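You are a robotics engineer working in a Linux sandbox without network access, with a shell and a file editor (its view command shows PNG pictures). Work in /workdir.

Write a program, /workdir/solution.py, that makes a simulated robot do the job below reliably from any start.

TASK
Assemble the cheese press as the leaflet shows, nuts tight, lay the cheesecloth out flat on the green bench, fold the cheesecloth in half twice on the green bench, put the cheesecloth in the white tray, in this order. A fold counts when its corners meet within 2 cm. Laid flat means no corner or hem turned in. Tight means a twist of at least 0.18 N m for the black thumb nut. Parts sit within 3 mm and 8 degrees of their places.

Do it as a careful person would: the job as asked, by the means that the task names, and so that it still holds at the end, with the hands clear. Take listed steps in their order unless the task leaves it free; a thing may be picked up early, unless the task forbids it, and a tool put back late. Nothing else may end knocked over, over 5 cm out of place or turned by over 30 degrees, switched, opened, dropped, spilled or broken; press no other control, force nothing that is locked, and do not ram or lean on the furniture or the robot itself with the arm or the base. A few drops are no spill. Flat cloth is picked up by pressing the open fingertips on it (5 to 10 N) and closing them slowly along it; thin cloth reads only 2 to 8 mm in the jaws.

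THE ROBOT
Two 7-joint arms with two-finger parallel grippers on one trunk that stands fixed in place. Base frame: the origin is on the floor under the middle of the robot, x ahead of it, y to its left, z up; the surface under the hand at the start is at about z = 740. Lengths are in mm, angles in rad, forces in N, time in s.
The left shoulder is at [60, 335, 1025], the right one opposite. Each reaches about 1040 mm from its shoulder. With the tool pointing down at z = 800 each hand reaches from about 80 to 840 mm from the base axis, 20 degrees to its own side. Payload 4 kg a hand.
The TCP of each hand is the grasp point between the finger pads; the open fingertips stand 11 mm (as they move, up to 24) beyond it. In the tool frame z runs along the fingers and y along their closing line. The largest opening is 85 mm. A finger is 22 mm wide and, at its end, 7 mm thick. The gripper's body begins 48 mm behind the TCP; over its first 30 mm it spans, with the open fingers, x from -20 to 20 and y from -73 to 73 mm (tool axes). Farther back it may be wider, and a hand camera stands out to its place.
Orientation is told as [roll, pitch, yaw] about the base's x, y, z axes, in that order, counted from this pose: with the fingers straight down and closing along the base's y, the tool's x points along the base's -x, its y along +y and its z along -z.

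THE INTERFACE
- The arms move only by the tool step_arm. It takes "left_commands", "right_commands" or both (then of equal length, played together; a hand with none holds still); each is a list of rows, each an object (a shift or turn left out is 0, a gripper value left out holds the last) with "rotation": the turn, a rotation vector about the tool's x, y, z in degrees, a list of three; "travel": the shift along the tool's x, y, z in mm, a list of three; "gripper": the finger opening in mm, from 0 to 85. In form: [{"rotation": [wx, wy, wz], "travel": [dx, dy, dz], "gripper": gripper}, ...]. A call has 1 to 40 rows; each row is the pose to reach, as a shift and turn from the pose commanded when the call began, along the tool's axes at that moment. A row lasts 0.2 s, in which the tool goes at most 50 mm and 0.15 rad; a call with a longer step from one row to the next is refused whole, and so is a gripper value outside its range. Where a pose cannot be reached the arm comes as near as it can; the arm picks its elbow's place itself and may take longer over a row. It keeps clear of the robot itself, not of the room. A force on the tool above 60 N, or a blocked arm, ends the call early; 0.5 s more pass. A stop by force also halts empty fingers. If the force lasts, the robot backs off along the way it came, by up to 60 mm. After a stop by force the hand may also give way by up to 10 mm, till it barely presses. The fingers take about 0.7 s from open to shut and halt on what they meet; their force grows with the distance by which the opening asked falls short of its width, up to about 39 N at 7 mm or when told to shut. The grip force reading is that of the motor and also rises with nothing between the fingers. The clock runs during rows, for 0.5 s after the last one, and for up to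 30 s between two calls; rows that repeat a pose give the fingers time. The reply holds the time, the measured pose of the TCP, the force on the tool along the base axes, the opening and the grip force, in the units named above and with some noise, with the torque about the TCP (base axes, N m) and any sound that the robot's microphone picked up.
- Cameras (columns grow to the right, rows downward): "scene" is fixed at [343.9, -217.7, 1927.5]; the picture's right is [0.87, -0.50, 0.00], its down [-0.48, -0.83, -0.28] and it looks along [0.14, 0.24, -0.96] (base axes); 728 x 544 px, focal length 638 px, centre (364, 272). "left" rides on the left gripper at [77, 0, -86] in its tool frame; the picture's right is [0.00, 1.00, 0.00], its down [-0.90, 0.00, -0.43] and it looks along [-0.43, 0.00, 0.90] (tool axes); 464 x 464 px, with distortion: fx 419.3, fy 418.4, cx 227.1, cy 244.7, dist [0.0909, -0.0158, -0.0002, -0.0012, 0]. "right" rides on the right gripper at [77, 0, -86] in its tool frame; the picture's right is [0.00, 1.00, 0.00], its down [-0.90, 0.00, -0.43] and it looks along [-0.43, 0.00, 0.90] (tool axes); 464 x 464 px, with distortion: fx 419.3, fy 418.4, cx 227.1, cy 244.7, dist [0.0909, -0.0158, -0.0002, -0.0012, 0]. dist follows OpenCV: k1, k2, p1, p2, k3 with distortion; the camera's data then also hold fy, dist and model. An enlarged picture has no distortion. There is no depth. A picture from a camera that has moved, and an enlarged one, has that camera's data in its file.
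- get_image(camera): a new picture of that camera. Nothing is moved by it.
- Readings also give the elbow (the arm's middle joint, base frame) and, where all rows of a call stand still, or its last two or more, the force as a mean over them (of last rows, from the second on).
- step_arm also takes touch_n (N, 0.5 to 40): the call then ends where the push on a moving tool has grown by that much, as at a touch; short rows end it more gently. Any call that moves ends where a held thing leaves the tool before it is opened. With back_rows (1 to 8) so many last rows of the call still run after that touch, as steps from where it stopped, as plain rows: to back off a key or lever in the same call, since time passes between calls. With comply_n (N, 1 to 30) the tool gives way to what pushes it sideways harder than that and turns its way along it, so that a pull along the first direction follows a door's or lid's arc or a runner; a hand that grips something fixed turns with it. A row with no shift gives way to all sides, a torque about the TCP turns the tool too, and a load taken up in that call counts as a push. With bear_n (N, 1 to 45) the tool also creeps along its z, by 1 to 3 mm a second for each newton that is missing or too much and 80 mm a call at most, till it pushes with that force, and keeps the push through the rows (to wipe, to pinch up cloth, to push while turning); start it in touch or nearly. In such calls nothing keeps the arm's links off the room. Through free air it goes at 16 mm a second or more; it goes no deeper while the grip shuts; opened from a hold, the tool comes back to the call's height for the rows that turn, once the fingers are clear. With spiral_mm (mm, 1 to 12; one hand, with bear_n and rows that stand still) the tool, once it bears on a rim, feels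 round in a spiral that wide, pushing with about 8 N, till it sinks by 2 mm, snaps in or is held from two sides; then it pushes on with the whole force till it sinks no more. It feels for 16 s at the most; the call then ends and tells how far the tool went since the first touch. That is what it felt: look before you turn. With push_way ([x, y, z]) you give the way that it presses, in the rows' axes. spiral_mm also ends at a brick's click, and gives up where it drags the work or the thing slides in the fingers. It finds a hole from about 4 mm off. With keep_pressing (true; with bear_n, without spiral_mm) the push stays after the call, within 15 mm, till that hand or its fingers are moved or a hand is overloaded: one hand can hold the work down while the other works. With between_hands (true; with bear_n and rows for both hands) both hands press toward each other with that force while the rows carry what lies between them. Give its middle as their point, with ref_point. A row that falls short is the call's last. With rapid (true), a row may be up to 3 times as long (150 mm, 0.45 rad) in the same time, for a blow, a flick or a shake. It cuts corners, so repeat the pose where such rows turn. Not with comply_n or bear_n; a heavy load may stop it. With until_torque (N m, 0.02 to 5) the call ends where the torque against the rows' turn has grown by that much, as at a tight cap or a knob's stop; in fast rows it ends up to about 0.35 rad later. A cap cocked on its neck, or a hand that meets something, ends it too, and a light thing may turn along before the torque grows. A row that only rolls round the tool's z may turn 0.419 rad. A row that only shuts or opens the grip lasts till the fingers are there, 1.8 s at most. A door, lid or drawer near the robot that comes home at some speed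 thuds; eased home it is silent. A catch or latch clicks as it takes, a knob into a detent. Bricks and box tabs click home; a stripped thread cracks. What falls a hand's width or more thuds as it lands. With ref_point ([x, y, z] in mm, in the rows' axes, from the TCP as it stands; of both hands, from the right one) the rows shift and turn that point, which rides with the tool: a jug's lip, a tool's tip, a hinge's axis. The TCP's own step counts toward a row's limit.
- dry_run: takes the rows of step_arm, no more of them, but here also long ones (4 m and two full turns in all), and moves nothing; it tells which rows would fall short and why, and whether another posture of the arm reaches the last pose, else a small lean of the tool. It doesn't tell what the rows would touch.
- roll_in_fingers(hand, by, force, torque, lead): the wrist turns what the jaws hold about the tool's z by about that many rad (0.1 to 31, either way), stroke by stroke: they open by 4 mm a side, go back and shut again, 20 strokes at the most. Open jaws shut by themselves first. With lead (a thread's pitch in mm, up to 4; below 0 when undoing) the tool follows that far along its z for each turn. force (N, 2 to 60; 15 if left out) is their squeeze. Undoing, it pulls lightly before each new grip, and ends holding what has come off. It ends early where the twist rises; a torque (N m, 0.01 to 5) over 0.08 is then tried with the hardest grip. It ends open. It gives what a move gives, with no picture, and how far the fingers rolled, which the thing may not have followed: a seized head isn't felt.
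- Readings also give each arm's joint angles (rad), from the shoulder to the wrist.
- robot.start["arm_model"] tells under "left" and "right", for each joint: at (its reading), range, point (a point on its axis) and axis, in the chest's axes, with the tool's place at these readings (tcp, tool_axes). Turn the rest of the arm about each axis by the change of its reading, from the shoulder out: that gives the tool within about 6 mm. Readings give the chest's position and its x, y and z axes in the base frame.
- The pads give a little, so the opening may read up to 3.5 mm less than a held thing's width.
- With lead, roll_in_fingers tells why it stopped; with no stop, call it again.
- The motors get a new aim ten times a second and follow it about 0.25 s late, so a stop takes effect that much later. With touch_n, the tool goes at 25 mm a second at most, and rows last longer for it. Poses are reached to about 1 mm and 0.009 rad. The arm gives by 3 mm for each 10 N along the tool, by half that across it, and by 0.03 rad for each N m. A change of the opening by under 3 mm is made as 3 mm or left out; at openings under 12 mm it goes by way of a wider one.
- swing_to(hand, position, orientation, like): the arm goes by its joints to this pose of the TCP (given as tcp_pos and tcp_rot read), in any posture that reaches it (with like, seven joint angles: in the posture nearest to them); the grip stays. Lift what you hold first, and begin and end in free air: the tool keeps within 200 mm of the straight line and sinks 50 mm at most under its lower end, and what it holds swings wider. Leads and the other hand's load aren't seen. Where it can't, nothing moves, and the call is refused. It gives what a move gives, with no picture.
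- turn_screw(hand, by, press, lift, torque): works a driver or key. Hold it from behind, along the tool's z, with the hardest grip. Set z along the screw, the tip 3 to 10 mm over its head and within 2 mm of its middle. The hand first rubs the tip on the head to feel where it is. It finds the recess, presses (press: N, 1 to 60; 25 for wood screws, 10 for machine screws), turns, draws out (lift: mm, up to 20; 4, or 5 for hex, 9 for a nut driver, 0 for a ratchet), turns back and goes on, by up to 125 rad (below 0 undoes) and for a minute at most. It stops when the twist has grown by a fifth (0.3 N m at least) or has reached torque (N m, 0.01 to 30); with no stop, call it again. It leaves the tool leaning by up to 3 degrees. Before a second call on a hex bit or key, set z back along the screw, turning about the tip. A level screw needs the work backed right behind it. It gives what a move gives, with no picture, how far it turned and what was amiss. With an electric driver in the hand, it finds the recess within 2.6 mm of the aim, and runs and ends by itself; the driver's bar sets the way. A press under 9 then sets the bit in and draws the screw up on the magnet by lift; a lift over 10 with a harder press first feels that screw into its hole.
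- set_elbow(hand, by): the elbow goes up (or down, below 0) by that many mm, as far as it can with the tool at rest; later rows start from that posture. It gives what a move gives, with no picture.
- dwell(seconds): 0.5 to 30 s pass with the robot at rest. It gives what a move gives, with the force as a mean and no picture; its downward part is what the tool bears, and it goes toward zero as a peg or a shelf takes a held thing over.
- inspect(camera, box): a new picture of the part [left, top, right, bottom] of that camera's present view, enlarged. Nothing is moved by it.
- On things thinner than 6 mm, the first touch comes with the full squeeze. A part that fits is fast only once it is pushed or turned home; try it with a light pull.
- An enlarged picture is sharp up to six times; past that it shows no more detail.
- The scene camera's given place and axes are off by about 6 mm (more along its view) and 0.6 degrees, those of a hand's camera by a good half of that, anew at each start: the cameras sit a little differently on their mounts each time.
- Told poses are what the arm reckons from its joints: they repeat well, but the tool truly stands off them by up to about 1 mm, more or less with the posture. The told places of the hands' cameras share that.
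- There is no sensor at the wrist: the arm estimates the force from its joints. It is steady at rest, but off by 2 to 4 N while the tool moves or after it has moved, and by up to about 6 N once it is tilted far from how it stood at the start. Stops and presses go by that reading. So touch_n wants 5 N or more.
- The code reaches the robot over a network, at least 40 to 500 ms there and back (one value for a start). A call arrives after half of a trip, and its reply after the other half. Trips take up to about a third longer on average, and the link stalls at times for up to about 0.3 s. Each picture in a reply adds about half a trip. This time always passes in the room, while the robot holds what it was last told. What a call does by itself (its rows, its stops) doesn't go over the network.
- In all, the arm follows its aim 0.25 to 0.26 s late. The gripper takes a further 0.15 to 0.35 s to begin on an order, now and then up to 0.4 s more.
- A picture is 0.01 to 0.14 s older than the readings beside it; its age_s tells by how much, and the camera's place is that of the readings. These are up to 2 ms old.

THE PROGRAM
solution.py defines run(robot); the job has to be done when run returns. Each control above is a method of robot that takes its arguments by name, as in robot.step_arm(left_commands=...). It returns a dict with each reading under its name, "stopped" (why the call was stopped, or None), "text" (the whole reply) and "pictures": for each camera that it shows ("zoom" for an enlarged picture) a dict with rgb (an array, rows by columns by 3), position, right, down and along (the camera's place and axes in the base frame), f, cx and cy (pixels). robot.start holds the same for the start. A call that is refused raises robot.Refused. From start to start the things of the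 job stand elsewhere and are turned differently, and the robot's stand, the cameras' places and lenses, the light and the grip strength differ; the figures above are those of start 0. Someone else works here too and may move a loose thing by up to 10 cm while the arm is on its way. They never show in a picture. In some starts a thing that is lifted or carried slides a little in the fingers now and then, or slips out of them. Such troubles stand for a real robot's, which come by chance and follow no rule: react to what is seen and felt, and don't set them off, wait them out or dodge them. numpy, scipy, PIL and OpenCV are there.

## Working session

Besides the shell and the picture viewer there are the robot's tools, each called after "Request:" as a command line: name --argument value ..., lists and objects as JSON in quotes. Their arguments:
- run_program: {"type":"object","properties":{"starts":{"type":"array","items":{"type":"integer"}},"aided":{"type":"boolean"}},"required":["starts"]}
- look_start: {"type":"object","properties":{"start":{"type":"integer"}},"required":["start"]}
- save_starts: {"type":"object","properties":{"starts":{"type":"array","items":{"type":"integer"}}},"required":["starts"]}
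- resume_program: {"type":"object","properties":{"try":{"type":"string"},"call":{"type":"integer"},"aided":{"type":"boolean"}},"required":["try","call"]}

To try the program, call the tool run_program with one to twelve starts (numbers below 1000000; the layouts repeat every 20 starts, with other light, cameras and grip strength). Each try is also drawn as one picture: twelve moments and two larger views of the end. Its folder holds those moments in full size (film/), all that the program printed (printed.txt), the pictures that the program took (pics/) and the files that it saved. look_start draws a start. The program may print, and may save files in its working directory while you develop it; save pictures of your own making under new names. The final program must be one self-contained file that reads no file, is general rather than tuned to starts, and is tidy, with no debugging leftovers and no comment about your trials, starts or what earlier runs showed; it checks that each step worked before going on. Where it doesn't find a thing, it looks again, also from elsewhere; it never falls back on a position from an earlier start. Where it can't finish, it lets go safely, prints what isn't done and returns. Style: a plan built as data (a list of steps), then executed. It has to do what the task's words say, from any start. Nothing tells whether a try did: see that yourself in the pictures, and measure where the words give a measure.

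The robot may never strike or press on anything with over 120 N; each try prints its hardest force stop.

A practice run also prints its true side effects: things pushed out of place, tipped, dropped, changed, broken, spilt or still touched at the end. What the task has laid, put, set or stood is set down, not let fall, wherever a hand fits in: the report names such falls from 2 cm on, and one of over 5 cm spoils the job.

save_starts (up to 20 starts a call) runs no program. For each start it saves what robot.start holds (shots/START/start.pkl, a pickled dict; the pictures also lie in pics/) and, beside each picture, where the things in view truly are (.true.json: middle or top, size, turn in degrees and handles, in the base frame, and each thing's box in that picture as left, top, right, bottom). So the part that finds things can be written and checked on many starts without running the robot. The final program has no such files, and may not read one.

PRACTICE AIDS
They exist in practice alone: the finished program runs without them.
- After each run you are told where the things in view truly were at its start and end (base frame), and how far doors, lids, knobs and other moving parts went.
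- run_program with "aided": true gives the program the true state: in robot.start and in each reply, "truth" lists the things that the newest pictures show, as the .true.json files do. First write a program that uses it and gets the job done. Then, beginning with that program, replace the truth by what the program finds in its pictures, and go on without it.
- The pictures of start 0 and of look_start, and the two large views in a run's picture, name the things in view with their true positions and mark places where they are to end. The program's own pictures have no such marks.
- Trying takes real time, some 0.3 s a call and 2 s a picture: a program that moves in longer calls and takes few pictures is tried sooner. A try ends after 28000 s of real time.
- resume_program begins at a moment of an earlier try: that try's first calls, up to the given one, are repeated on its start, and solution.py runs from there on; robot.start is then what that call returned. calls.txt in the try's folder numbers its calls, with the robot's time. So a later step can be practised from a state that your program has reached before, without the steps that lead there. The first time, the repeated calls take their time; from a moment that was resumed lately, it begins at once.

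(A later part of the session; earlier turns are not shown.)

View /workdir/v/a.png

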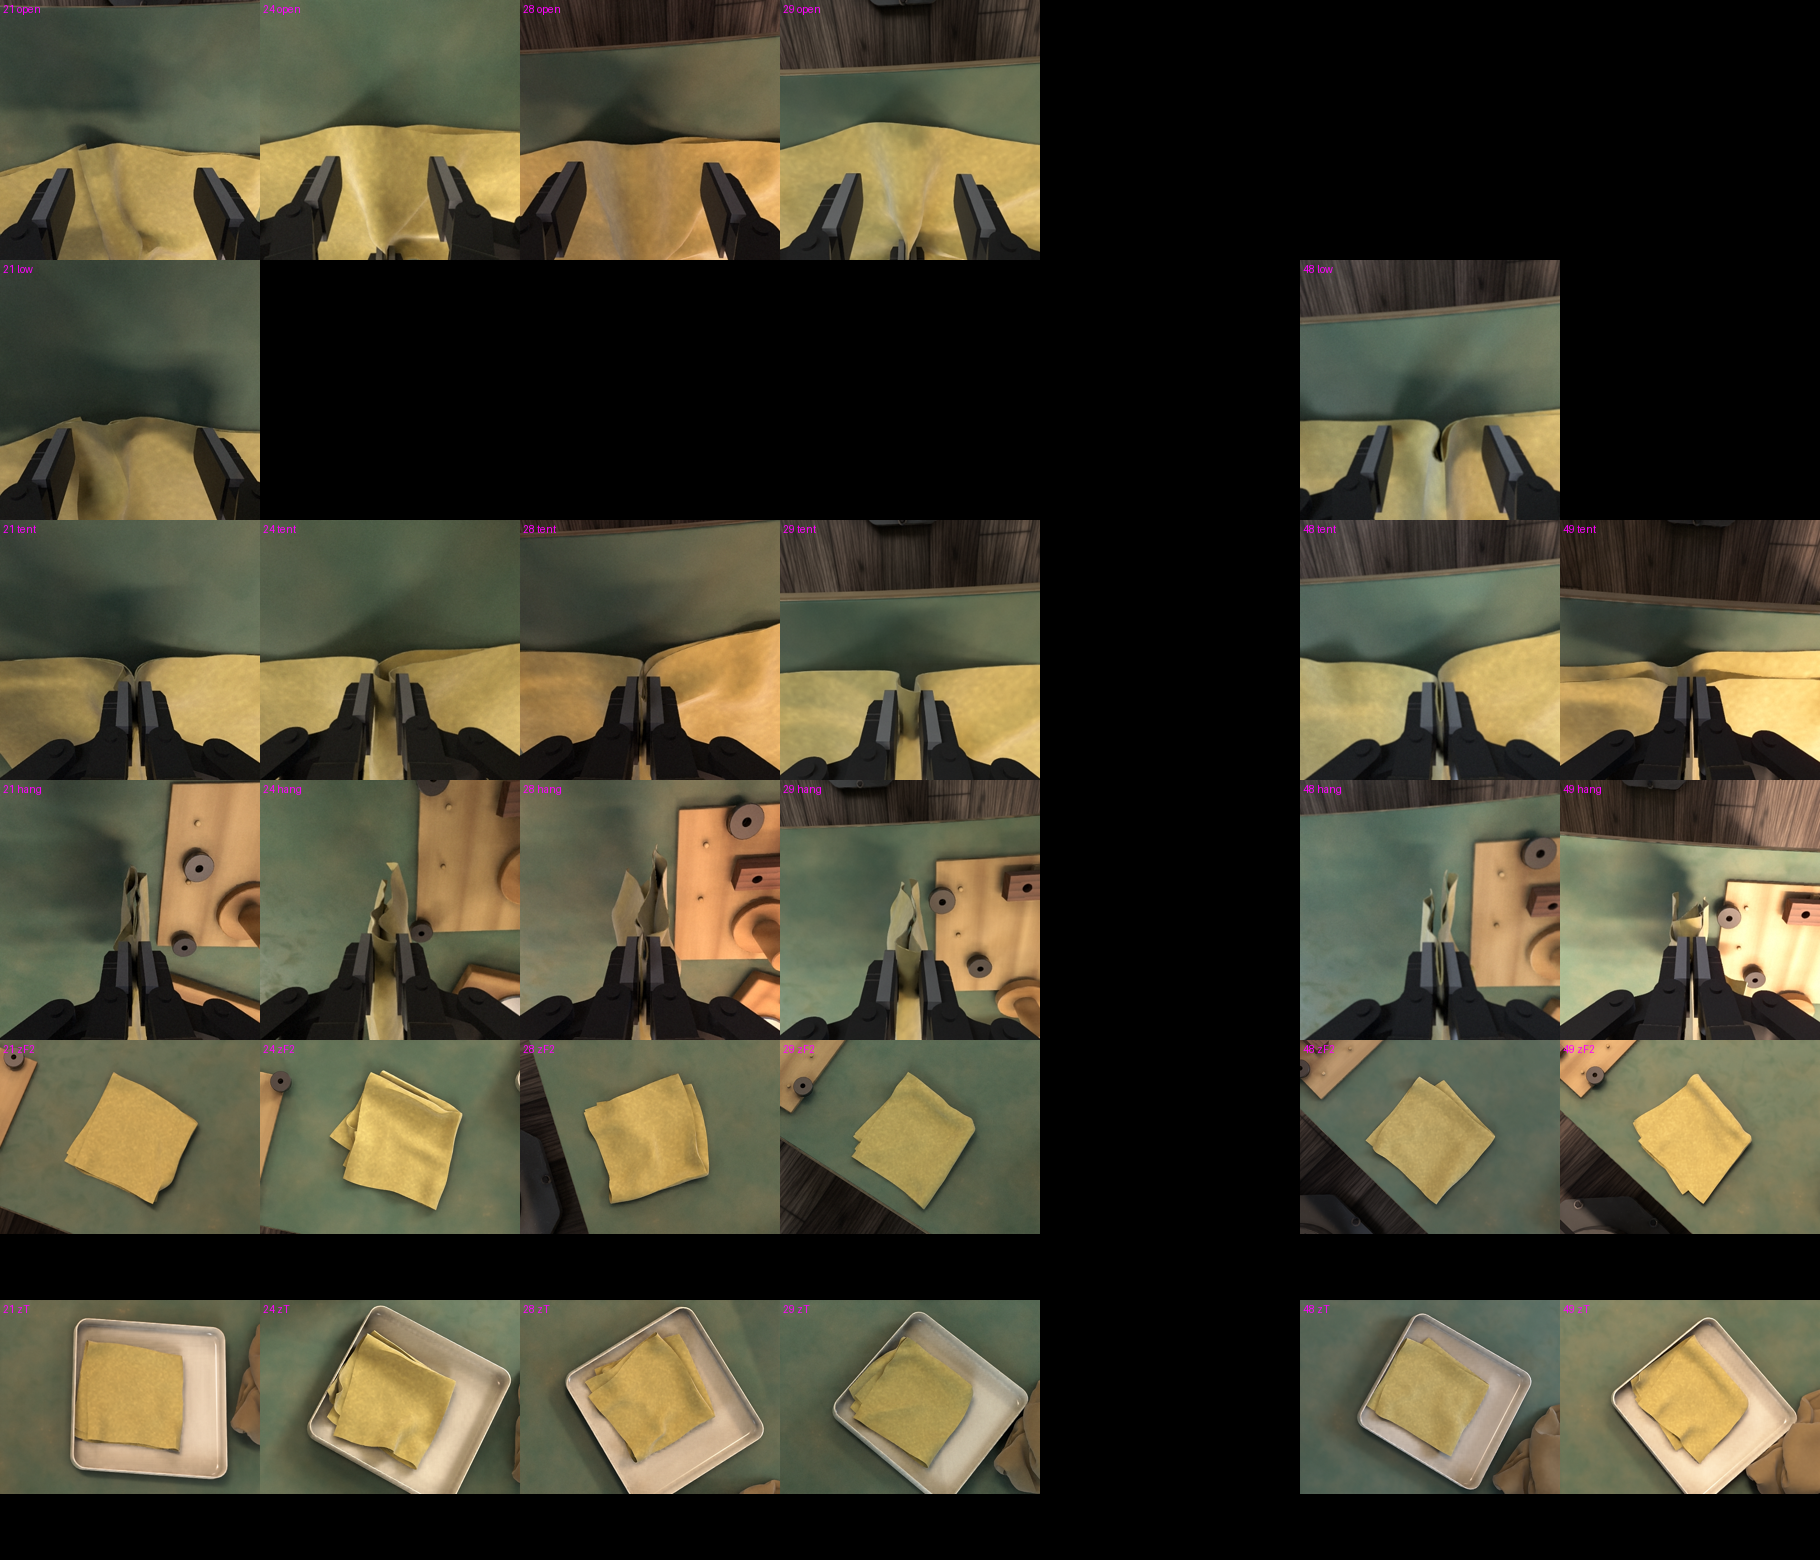

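```bash
cd /workdir; ls dev; wc -l dev/[0-9]*.py; cat dev/build.sh
```

```text
10_core.py
20_vision.py
25_models.py
30_parts.py
35_job.py
40_press.py
50_cloth.py
60_fold.py
80_exec.py
aid.py
base0.py
build.sh
cdev.py
cl.py
cl2.py
cl3.py
cl4.py
counter
cs.sh
cs2.sh
cs3.sh
cs4.sh
cs5.sh
dims.py
flip_60_fold.txt
g.py
grid.py
main_c1.py
main_c10.py
main_c11.py
main_c12.py
main_c13.py
main_c14.py
main_c15.py
main_c16.py
main_c17.py
main_c18.py
main_c19.py
main_c2.py
main_c20.py
main_c21.py
main_c22.py
main_c23.py
main_c24.py
main_c3.py
main_c4.py
main_c5.py
main_c6.py
main_c7.py
main_c8.py
main_c9.py
main_d1.py
main_d2.py
main_d3.py
main_d4.py
main_d5.py
main_data.py
main_e1.py
main_f1.py
main_g1.py
main_g2.py
main_g3.py
main_g4.py
main_k1.py
main_k2.py
main_p1.py
main_p2.py
main_p3.py
main_p4.py
main_p5.py
main_p6.py
main_r1.py
main_r2.py
main_r3.py
main_r4.py
mock.py
nip.py
nip_old.py
old058_50_cloth.txt
old058_60_fold.txt
old059_60_fold.txt
old063_50_cloth.txt
old063_60_fold.txt
old064_50_cloth.txt
old064_60_fold.txt
old2_50_cloth.txt
old_50_cloth.py
old_60_fold.txt
quick.py
res.py
show.py
sum.sh
tools.py
trace.py
  311 dev/10_core.py
   91 dev/20_vision.py
  269 dev/25_models.py
   26 dev/30_parts.py
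   81 dev/35_job.py
  402 dev/40_press.py
  294 dev/50_cloth.py
  217 dev/60_fold.py
   94 dev/80_exec.py
 1785 total
#!/bin/bash
# usage: build.sh [dev mains...]  -> solution.py
cd /workdir
cat dev/[1-9][0-9]_*.py "$@" > solution.py && python3 -m py_compile solution.py
```

```bash
cd /workdir; cat dev/50_cloth.py
```

```text
# ---------------------------------------------------------------- the cloth: seeing it

CLOTH = 310.0
CLOTH_TOP = BENCH + 3
CORNERS = ((1, -1), (1, 1), (-1, 1), (-1, -1))


@dataclass
class Sheet:
    """The cloth from above: its outline, and the rectangle that fits it, with x about away from the robot."""
    outline: np.ndarray
    frame: Frame
    size: np.ndarray

    @staticmethod
    def of(outline):
        yaw = wrap(math.radians(cv2.minAreaRect(outline[:, :2].astype(np.float32))[2]), PI / 2)
        frame = Frame(outline.mean(axis=0), about_z(yaw))
        for _ in range(3):
            local, turns, ends = frame.local(outline), [], []
            for axis in (0, 1):
                across = local[:, 1 - axis]
                middle = np.abs(across) < 0.8 * np.percentile(np.abs(across), 90)
                for side in (-1, 1):
                    edge = middle & (local[:, axis] * side > 0)
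                    slope, end = np.polyfit(across[edge], local[edge, axis], 1)
                    turns.append((slope if axis else -slope, edge.sum()))
                    ends.append(end)
            ends = np.reshape(ends, (2, 2))
            turn = np.average([turn for turn, _ in turns], weights=[count ** 2.0 for _, count in turns])
            frame = frame @ Frame(vec(*ends.mean(axis=1), 0), about_z(turn))
        return Sheet(outline, frame, ends[:, 1] - ends[:, 0])

    @property
    def corners(self):
        """Far right, far left, near left and near right."""
        local = self.frame.local(self.outline)[:, :2]
        return self.outline[[np.argmax(local @ signs) for signs in CORNERS]]

    def span(self, axis, place):
        """The two ends of the cloth along one of its axes, on the line that is this far from its middle."""
        local = self.frame.local(self.outline)
        halves = [local[local[:, axis] * side > 0] for side in (-1, 1)]
        misses = [np.abs(half[:, 1 - axis] - place) for half in halves]
        return [self.frame.place(half[miss < miss.min() + 15].mean(axis=0)) for half, miss in zip(halves, misses)]

    def hems(self, corner):
        """The directions of the two edges that leave this corner."""
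        offsets = self.outline - corner
        distance = np.linalg.norm(offsets, axis=1)
        ways = (offsets / np.maximum(distance, 1)[:, None])[(distance > 15) & (distance < 42)]
        sides = np.cross(ways.mean(axis=0), ways)[:, 2] > 0
        return unit(ways[sides].mean(axis=0)), unit(ways[~sides].mean(axis=0))

    def corner_gap(self, corner):
        """How far apart the outline shows the layers' corners near this one."""
        line = ndimage.gaussian_filter1d(self.outline[:, :2], 1.5, axis=0, mode="wrap")
        step = max(1, round(3 / np.linalg.norm(np.diff(line, axis=0), axis=1).mean()))
        ways = np.arctan2(*(np.roll(line, -step, axis=0) - line).T)
        bend = wrap(ways - np.roll(ways, step))
        bend *= np.sign(bend.sum())
        sharp = (bend > 0.45) & (bend == ndimage.maximum_filter1d(bend, 2 * step + 1, mode="wrap"))
        tips = line[sharp & (np.linalg.norm(line - corner[:2], axis=1) < 55)]
        return max((norm(a - b) for a in tips for b in tips), default=0.0)

    def measures(self, size, tolerance):
        return np.abs(self.size - size).max() < tolerance

    @property
    def lies_flat(self):
        return self.measures(CLOTH, 12) and all(np.dot(*self.hems(corner)) > -0.42 for corner in self.corners)


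def cloth_mask(view):
    tints = view.bench_tints(1.2)
    return cleaned((tints[..., 1] < -0.15) & (-tints[..., 1] > 0.62 * tints[..., 0]) & (tints[..., 2] > -0.6), 5)


def close_cloth_mask(view):
    """The cloth in a close picture, with the rim at which a sheen hides its colour."""
    tints, coloured = view.bench_tints(1.2), cloth_mask(view) > 0
    body = cleaned(coloured, 25) > 0
    if not body.any():
        return body
    redness, blueness, _ = np.median(tints[body], axis=0)
    pale = (tints[..., 0] > 0.7 * redness) & (tints[..., 1] < 0.3 * blueness) & (tints[..., 2] > -0.3)
    return cleaned((ndimage.distance_transform_edt(~body) < 20) & (coloured | pale), 5)


def cloth_outline(view):
    for contour in contours_of(cloth_mask(view))[:1]:
        outline = view.on_level(contour, CLOTH_TOP)
        if cv2.contourArea(outline[:, :2].astype(np.float32)) > 0.1 * CLOTH ** 2:
            return outline
    raise Trouble("the cloth was not found")


def see_cloth(job, closely=False):
    """The cloth as the scene camera shows it. A closer look with the left hand first corrects that camera."""
    rough = cloth_outline(job.survey())
    low, high = rough.min(axis=0), rough.max(axis=0)
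    view = job.zoom((low + high) / 2, *((high - low)[:2] / 2 + 30))
    if closely:
        sheet = Sheet.of(cloth_outline(view))
        yaw = nearest_yaw(sheet.frame.yaw, easy_yaw("left", sheet.frame.p), PI / 2)
        above = Pose(at_height(sheet.frame.p + along(yaw) * 60, 1070), yaw, 0.44 * np.cross(UP, along(yaw)))
        job.arms.swing("left", within_reach("left", above))
        job.arms.grip("left", 0)
        nearby = Sheet(cloth_outline(job.look("left")), sheet.frame, sheet.size)
        for pixel, seen, true in zip(job.scene.pixels(sheet.corners), sheet.corners, nearby.corners):
            if norm(seen - true) < 25:
                job.add_landmark(job.scene.on_level(pixel, CLOTH_TOP), true)
        view.remount(job.mounts["scene"])
        job.arms.park()
    return Sheet.of(cloth_outline(view))


@dataclass
class Lane:
    """The bench that a move needs: how far it goes each way from the cloth's middle, and where that is best.

    hands are (x, y, radius) discs in which a hand comes down lower than the press stands.
    """
    back: float
    ahead: float
    left: float
    right: float
    wanted: np.ndarray
    hands: tuple

    def find(self, job):
        """The frame near the wanted place that has most bare bench round the lane, and how much that is."""
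        room = job.room(cv2.dilate(cloth_mask(job.overview), np.ones((7, 7), np.uint8)))
        press = np.min([np.linalg.norm(GROUND - job.base.place(vec(x, 0, 0)), axis=-1) for x in range(-80, 81, 20)], axis=0) - 18
        spots = [(room, x, y, 0) for x in np.linspace(-self.back, self.ahead, 25) for y in (-self.right, self.left)]
        spots += [(room, x, y, 0) for x in (-self.back, 0, self.ahead) for y in np.linspace(-self.right, self.left, 25)]
        spots += [(press, *disc) for disc in self.hands]
        distance = np.linalg.norm(GROUND - at_height(self.wanted, BENCH), axis=-1)
        choices = []
        for yaw in np.radians(np.arange(-20, 21, 4)):
            spare = np.min([ndimage.shift(free, -(about_z(yaw) @ vec(x, y, 0))[:2] / GRID, order=0, cval=-50) - radius
                            for free, x, y, radius in spots], axis=0)
            rating = np.minimum(spare, 16) - 0.0008 * distance ** 2 - 12 * abs(yaw)
            best = np.unravel_index(rating.argmax(), rating.shape)
            choices.append((rating[best], Frame(GROUND[best], about_z(yaw)), spare[best]))
        return max(choices, key=lambda choice: choice[0])[1:]


# ---------------------------------------------------------------- the cloth: holding it

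TIP = fingertip(0)


def tips_at(hand, point, yaw, lean=np.zeros(3)):
    """The pose in which the shut fingertips are at the point, leaning more if the arm needs that."""
    lean = within_reach(hand, Pose(point + turned(lean) @ UP * TIP, yaw, lean)).lean
    return Pose(point + turned(lean) @ UP * TIP, yaw, lean)


@dataclass
class Nip:
    """A hand's place at a ridge of cloth: where its shut fingertips are, and which way is out across the ridge.

    camera is 1 or -1 for the way along the ridge that the hand's camera is on; splay leans the wrist that way.
    """
    point: np.ndarray
    out: float
    camera: float
    splay: float = 0.0

    @property
    def ridge(self):
        return along(self.out + self.camera * PI / 2)

    def pose(self, hand, roll=0.0):
        """With a roll, the wrist leans inward across the ridge."""
        yaw = nearest_yaw(heading(self.ridge) + PI, easy_yaw(hand, self.point))
        lean = turned(np.cross(along(self.out), UP) * roll) @ turned(np.cross(UP, self.ridge) * self.splay)
        level = Pose.of(Frame(self.point, lean @ about_z(yaw) @ FINGERS_DOWN), yaw)
        return tips_at(hand, self.point, level.yaw, level.lean)

    def opened(self, hand, gap):
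        """The pose in which the lowest edges of the open fingers are at the nip's height."""
        pose = self.pose(hand)
        return pose.shifted(UP * 11 * math.sin(norm(pose.lean)) + pose.frame.R[:, 2] * (TIP - fingertip(gap)))

    def moved(self, outward=0.0, up=0.0):
        return Nip(self.point + along(self.out) * outward + UP * up, self.out, self.camera, self.splay)

    def toward(self, other, share):
        return Nip(self.point + (other.point - self.point) * share, self.out + wrap(other.out - self.out) * share,
                   self.camera, self.splay + (other.splay - self.splay) * share)


def posed(nips, outward=0.0, up=0.0, roll=0.0):
    return {hand: nip.moved(outward, up).pose(hand, roll) for hand, nip in nips.items()}


def carry(job, *stages, **options):
    """Moves the hands together through stages, each of which has a pose for every one of them."""
    job.arms.move_both({hand: [stage[hand] for stage in stages] for hand in stages[0]}, **options)


def come_over(job, poses, opening):
    """Brings the hands through free air to a little above these poses."""
    arms = job.arms
    middle = np.mean([pose.p for pose in poses.values()], axis=0)
    for hand in sorted(poses, key=lambda hand: -poses[hand].p[0]):
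        if norm((arms.aim[hand].p - poses[hand].p)[:2]) > 200:
            arms.rise(TRAVEL_Z, [hand])
            aside = poses[hand].shifted(unit(at_height(poses[hand].p - middle, 0)) * 30)
            try:
                arms.swing(hand, within_reach(hand, aside.at(TRAVEL_Z)))
            except Trouble:
                arms.travel(hand, within_reach(hand, aside.at(TRAVEL_Z)))
    carry(job, {hand: pose.shifted(UP * 60) for hand, pose in poses.items()}, grip=opening)


def pinch(job, nips, opening, force, ease, sweep=False, thickness=0.0):
    """Presses the open fingers on the cloth and shuts them slowly. From the gap ease on, they no longer press.

    With sweep the inner finger stays put. The hand rolls so that it stands higher than the outer one by thickness.
    """
    def pose(hand, gap, reach):
        shut = nips[hand].moved((gap - opening) / 2 * sweep, thickness / 2).pose(hand, -thickness / (max(gap, 14) + 7))
        return shut.shifted(UP * 11 * math.sin(norm(shut.lean)) + shut.frame.R[:, 2] * (TIP - reach))

    arms, reach = job.arms, fingertip(opening)
    touch = {hand: pose(hand, opening, reach) for hand in nips}
    come_over(job, touch, opening)
    carry(job, *({hand: touch[hand].shifted(UP * rise) for hand in nips} for rise in (40, 8, 4, 1)), grip=opening)
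    bear_down(job, nips, force)
    gaps = [*np.linspace(opening, ease, math.ceil((opening - ease) / 6) + 1)[1:], ease, ease, ease]
    arms.play({hand: [pose(hand, gap, 0.3 * reach + 0.7 * fingertip(gap + 6)).shifted(arms.aim[hand].p - touch[hand].p)
                      for gap in gaps] for hand in nips}, gaps, bear_n=force)
    job.pinched_at = touch
    arms.play({hand: [arms.aim[hand].shifted(UP * 1.5)] * 6 for hand in nips}, [ease, ease, 0, 0, 0, 0])
    check_holding(job)


def holds_cloth(job, hand):
    return 0.7 < job.arms.gap(hand) < 16


def check_holding(job):
    for hand in job.pinched_at:
        if not holds_cloth(job, hand):
            raise Trouble(f"the {hand} hand does not hold the cloth")


def scoop(job, nips, opening, force, outside, thickness=0.0, ease=14.0):
    """One finger pins the cloth and the other, from outside the edge, pushes the edge up against it. Returns the holds."""
    pinch(job, {hand: nip.moved(outside - opening / 2) for hand, nip in nips.items()}, opening, force, ease, True, thickness)
    return {hand: nip.moved(outside - opening + ease / 2) for hand, nip in nips.items()}


def open_along(job, ways, opening):
    """Opens the fingers while each hand moves its way by half the opening."""
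    arms = job.arms
    gaps = [*np.linspace(14, opening, math.ceil((opening - 14) / 8) + 1), opening]
    arms.play({hand: [arms.aim[hand].shifted(way * gap / 2) for gap in gaps] for hand, way in ways.items()}, gaps)
    job.pinched_at = {}


def lift_off(job, hands=HANDS, by=34.0):
    arms = job.arms
    carry(job, {hand: within_reach(hand, arms.aim[hand].shifted(UP * by)) for hand in hands}, speed=100)


def bear_down(job, hands, force):
    job.arms.play({hand: [job.arms.aim[hand]] * 4 for hand in hands}, bear_n=force)


def press_at(job, poses, opening, force):
    """Brings the fingertips down on the cloth in these poses."""
    come_over(job, poses, opening)
    carry(job, *({hand: pose.shifted(UP * up) for hand, pose in poses.items()} for up in (30, 16, 8, 3)), grip=opening)
    bear_down(job, poses, force)


def wipe_outward(job, nips, first, last, force=6.0):
    """The fingers press at the nips, open by first. The inner one stays there while the outer one wipes outward."""
    def pose(hand, gap):
        return nips[hand].moved((gap - first) / 2).opened(hand, gap)

    arms = job.arms
    bear_down(job, nips, force)
    start = max(first + 6, 13)
    gaps = [*np.linspace(start, last, math.ceil((last - start) / 6) + 1)] + [last] * 2
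    arms.play({hand: [pose(hand, gap).shifted(arms.aim[hand].p - pose(hand, first).p) for gap in gaps] for hand in nips},
              gaps, bear_n=force)
    lift_off(job, nips)
```

```bash
cd /workdir; cat dev/60_fold.py
```

```text
# ---------------------------------------------------------------- the cloth: laying it flat

FLAT_LANE = Lane(160, 175, 160, 160, vec(480, 0, 0), hands=((0, 145, 70), (115, 115, 60)))
STRIP_LANE = Lane(105, 100, 180, 185, vec(420, 0, 0), hands=((157, 135, 49), (85, 185, 30)))
TRAY_AREA = vec(560, -340, BENCH), 240
TRAY_PLAY = 17.0


def see_tray(job):
    for tray in find_from_afar(job.overview, TRAY, *TRAY_AREA)[:1]:
        return tray
    raise Trouble("the tray was not found")


def slide_tray(job, shift):
    """Draws the tray along the bench, with the right hand's open fingers inside its leading wall."""
    job.survey()
    tray = see_tray(job)
    way = along(nearest_yaw(tray.yaw, heading(shift), PI / 2))
    inside = Nip(tray.p + way * 85 + UP * 10, heading(way) + PI / 2, -1 if way[1] > 0 else 1).opened("right", 85)
    come_over(job, {"right": inside}, 85)
    job.arms.lower("right", inside.p[2], speed=60)
    job.arms.move("right", job.arms.aim["right"].shifted(way * (TRAY_PLAY + norm(shift))), speed=40)
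    job.arms.move("right", job.arms.aim["right"].shifted(-way * 10), speed=60)
    lift_off(job, ["right"], 70)
    job.survey()
    job.tray_aside += at_height(see_tray(job).p - tray.p, 0)


def make_room(job):
    """Slides the tray aside if the bench is too narrow for the cloth."""
    job.survey()
    if not norm(job.tray_aside) and min(lane.find(job)[1] for lane in (FLAT_LANE, STRIP_LANE)) < 14:
        slide_tray(job, vec(0, -55, 0))


def return_tray(job):
    if norm(job.tray_aside) > 20:
        slide_tray(job, -job.tray_aside)
    if norm(job.tray_aside) > 30:
        raise Trouble("the tray is not back in its place")


def draw_out(job, sheet):
    """Hangs the cloth by its near corners and draws it along the bench. Returns where the hands let it go.

    Of a folded cloth only the upper layer is taken, with both fingers on it.
    """
    def line(x, z, slack=0.0, splay=0.0):
        return {hand: Nip(lane.place(vec(x, (CLOTH / 2 - 36 - slack) * side, z)), lane.yaw + side * PI / 2, -side, splay)
                for hand, side in SIDE.items()}

    if job.folded and sheet.size[1] < 0.8 * CLOTH:
        raise Trouble("the cloth's corners cannot be told apart")
    lane, _ = FLAT_LANE.find(job)
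    nips = {}
    for hand, corner in zip(HANDS, sheet.corners[2:]):
        out = heading(sum(sheet.hems(corner))) + PI - SIDE[hand] * PI / 4
        nips[hand] = Nip(at_height(corner, BENCH) + along(out - SIDE[hand] * PI / 2) * 6, out, -SIDE[hand])
    held = scoop(job, nips, opening=40, force=7, outside=-8 if job.folded else 3)
    near = lane.local(np.mean([nip.point for nip in held.values()], axis=0))[0]
    carry(job, posed(held, up=36), speed=100)
    carry(job, *map(posed, (line(near + 40, 135, 5), line(40, 320), line(200, 320, splay=-0.2))), speed=200, rest=1)
    job.folded = False
    check_holding(job)
    carry(job, *map(posed, (line(200, 296, splay=-0.2), line(-20, 46), line(-70, 13), line(-141, 11))), speed=150, rest=1)
    carry(job, posed(line(-146, 8)), speed=80)
    open_along(job, {hand: lane.R[:, 1] * side for hand, side in SIDE.items()}, 46)
    lift_off(job)
    return line(-146, 0)


def smooth_corner(job, sheet, hand, nip):
    """Wipes out the ridge that the hand has left at its corner, if the corner has not sprung out by itself."""
    local = Frame(nip.point, about_z(nip.out)).local(sheet.outline)
    reach = local[np.abs(local[:, 1] + 4 * nip.camera) < 9, 0].max(initial=0)
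    if not 5 < reach < 30:
        return
    astride = {face: nip.moved(reach + face - 15) for face in (8, -9)}
    come_over(job, {hand: astride[8].opened(hand, 30)}, 30)
    carry(job, {hand: astride[8].moved(up=21).opened(hand, 30)}, speed=100, rest=2)
    carry(job, *({hand: astride[-9].moved(up=up).opened(hand, 30)} for up in (4, 1)), speed=60)
    wipe_outward(job, {hand: astride[-9]}, 30, 30 + min(46 - reach, 42))


def pull_taut(job, sheet):
    """Presses near the far left and near right corners and slides them apart."""
    inward = -sheet.frame.R[:, 0] - sheet.frame.R[:, 1]
    spots = {"left": sheet.corners[1] + inward * 40, "right": sheet.corners[3] - inward * 8}
    yaws = {"left": sheet.frame.yaw + PI / 2, "right": easy_yaw("right", spots["right"])}
    apart = unit(spots["left"] - spots["right"])
    press_at(job, {hand: tips_at(hand, at_height(spots[hand], BENCH), yaws[hand]) for hand in HANDS}, 0, 5)
    job.arms.play({hand: [job.arms.aim[hand].shifted(apart * side * way) for way in (*np.linspace(3, 12, 4), 12)]
                   for hand, side in SIDE.items()}, bear_n=5)
    lift_off(job)


def lay_flat(job):
    ends = draw_out(job, see_cloth(job, closely=True))
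    smooth_corner(job, see_cloth(job), "right", ends["right"])
    pull_taut(job, see_cloth(job))
    if not see_cloth(job).lies_flat:
        raise Trouble("the cloth does not lie flat")


# ---------------------------------------------------------------- the cloth: folding it and putting it away

STRIP = vec(156, 315)
STACK = vec(160, 155)


def fold_once(job):
    """Hangs the cloth by its middle line, so that the halves fall together, and lays it down away from the robot."""
    def line(frame, x, z, roll=0.0):
        return {hand: Nip(frame.place(vec(x, (half + 2) * side, z)), frame.yaw, -side).pose(hand, -0.55 * roll)
                for hand, side in SIDE.items()}

    half, hang, end = CLOTH / 2 - 27, CLOTH / 2 - 16, CLOTH / 4 - 24
    sheet = see_cloth(job, closely=True)
    if not sheet.measures(CLOTH, 14):
        raise Spoilt("the cloth no longer lies flat")
    lane, _ = STRIP_LANE.find(job)
    left, right = (np.mean(sheet.span(0, y), axis=0) for y in (130, -130))
    across = np.mean(sheet.span(1, 0), axis=0) - sheet.frame.p
    middle = Frame(at_height((left + right) / 2 + across, BENCH + 2), about_z((heading(left - right) - PI / 2 + sheet.frame.yaw) / 2))
    nips = {hand: Nip(middle.place(vec(2, half * side, 0)), middle.yaw, -side) for hand, side in SIDE.items()}
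    pinch(job, nips, opening=50, force=8, ease=14)
    carry(job, line(middle, 0, 23), line(middle, 0, hang + 49), speed=130)
    carry(job, line(lane, end - hang - 85, hang + 51), speed=130, rest=2)
    check_holding(job)
    carry(job, line(lane, end - hang - 85, hang - 2), line(lane, end - hang - 15, hang - 27),
          line(lane, end - 50, 45, 0.7), line(lane, end - 12, 12, 1), line(lane, end, 8, 1), speed=120, rest=1)
    job.folded = True
    ahead, aims = lane.R[:, 0], job.arms.aim
    open_along(job, dict.fromkeys(HANDS, ahead + UP * 0.52), 30)
    carry(job, *({hand: within_reach(hand, aims[hand].shifted(shift)) for hand in HANDS}
                 for shift in (ahead * 14, ahead * 24 + UP * 30)), speed=100)
    strip = see_cloth(job)
    if not strip.measures(STRIP, 7.5) or max(map(strip.corner_gap, strip.corners[2:])) > 17:
        raise Spoilt("the corners do not meet")


def end_nips(far, near, out, splay):
    """The places for both hands, back to back, at the end of the strip that has these corners."""
    inward = unit(near - far)
    return {"left": Nip(at_height(near - inward * 138, BENCH), out, 1, 0.2),
            "right": Nip(at_height(near - inward * 26, BENCH), out, -1, splay)}


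def corner_shift(job, known, outward):
    """How far from its known place the right hand's camera shows the cloth's corner that points outward."""
    view = job.look("right")
    pixels = np.concatenate([np.zeros((0, 2)), *contours_of(close_cloth_mask(view))])
    offsets = view.on_level(pixels[view.shows(pixels, 3)], CLOTH_TOP) - known
    offsets = offsets[np.linalg.norm(offsets, axis=1) < 36]
    return offsets[np.argmax(offsets @ outward)] if len(offsets) > 40 else np.zeros(3)


def smooth_end(job, ends):
    """Wipes out, toward the end of the cloth, the ridges that the hands have left there."""
    behind = {hand: Nip(end.point, end.out + PI, -end.camera, end.splay).moved(-74) for hand, end in ends.items()}
    carry(job, {hand: nip.moved(up=55).opened(hand, 0) for hand, nip in behind.items()}, grip=0, rest=3)
    carry(job, *({hand: nip.moved(up=up).opened(hand, 0) for hand, nip in behind.items()} for up in (22, 12, 7, 4)), speed=100)
    wipe_outward(job, behind, 0, 85)


def fold_again(job):
    """Carries the right end of the strip over onto its left end and smooths it down there."""
    def goals_at(shift):
        return end_nips(far_left + shift + ahead * 4, near_left + shift + ahead * 4, out, 0.12)

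    def stage(share, up):
        return posed({hand: held[hand].toward(goals[hand].moved(short), share) for hand in HANDS}, up=up)

    opening, outside, short = 50, 7, 36
    strip = see_cloth(job)
    if not strip.measures(STRIP, 16):
        raise Spoilt("the first fold has come apart")
    far_right, far_left, near_left, near_right = strip.corners
    ahead, left, _ = strip.frame.R.T
    out = strip.frame.yaw - PI / 2
    nips, goals = end_nips(far_right, near_right, out, max(0.0, -0.05 - 0.7 * strip.frame.yaw)), goals_at(0)
    come_over(job, posed(nips, outside - opening / 2), opening)
    camera_error = corner_shift(job, near_right, -ahead - left)
    held = scoop(job, nips, opening, 14, outside, thickness=2, ease=18)
    top = 0.42 * (norm(goals["left"].point - held["left"].point) - short)
    carry(job, stage(0.04, 18), stage(0.42, top), stage(0.58, top), stage(0.9, 42), speed=110, rest=1)
    check_holding(job)
    goals = goals_at(corner_shift(job, near_left + camera_error, left - ahead))
    carry(job, stage(0.95, 26), stage(1, 12), speed=60, rest=1)
    open_along(job, dict.fromkeys(HANDS, left), 40)
    lift_off(job, by=48)
    smooth_end(job, goals)
    if not see_cloth(job).measures(STACK, 30):
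        raise Spoilt("the ends do not meet")


def put_in_tray(job):
    """Takes the folded cloth by its spine and draws it over the tray's rim, so that its layers trail in order."""
    def place(x, z):
        return {"right": Nip(tray.p + along(way) * x + UP * z, way, 1).pose("right")}

    stack = see_cloth(job)
    tray = see_tray(job)
    spine = Nip(at_height(stack.span(1, 0)[0], BENCH), stack.frame.yaw - PI / 2, 1)
    way = nearest_yaw(tray.yaw, (spine.out + heading(tray.p - spine.point)) / 2, PI / 2)
    held = scoop(job, {"right": spine}, opening=26, force=12, outside=5, thickness=2.5)
    carry(job, posed(held, 12, 22), posed(held, 45, 72), speed=70)
    check_holding(job)
    carry(job, place(-150, 72), place(-70, 72), place(0, 60), place(35, 30), place(45, 14), speed=80, rest=1)
    check_holding(job)
    open_along(job, {"right": along(way)}, 36)
    lift_off(job, held, 70)
    if np.abs(tray.local(see_cloth(job).outline)[:, :2]).max() > 128:
        raise Trouble("the cloth does not lie inside the tray")
```

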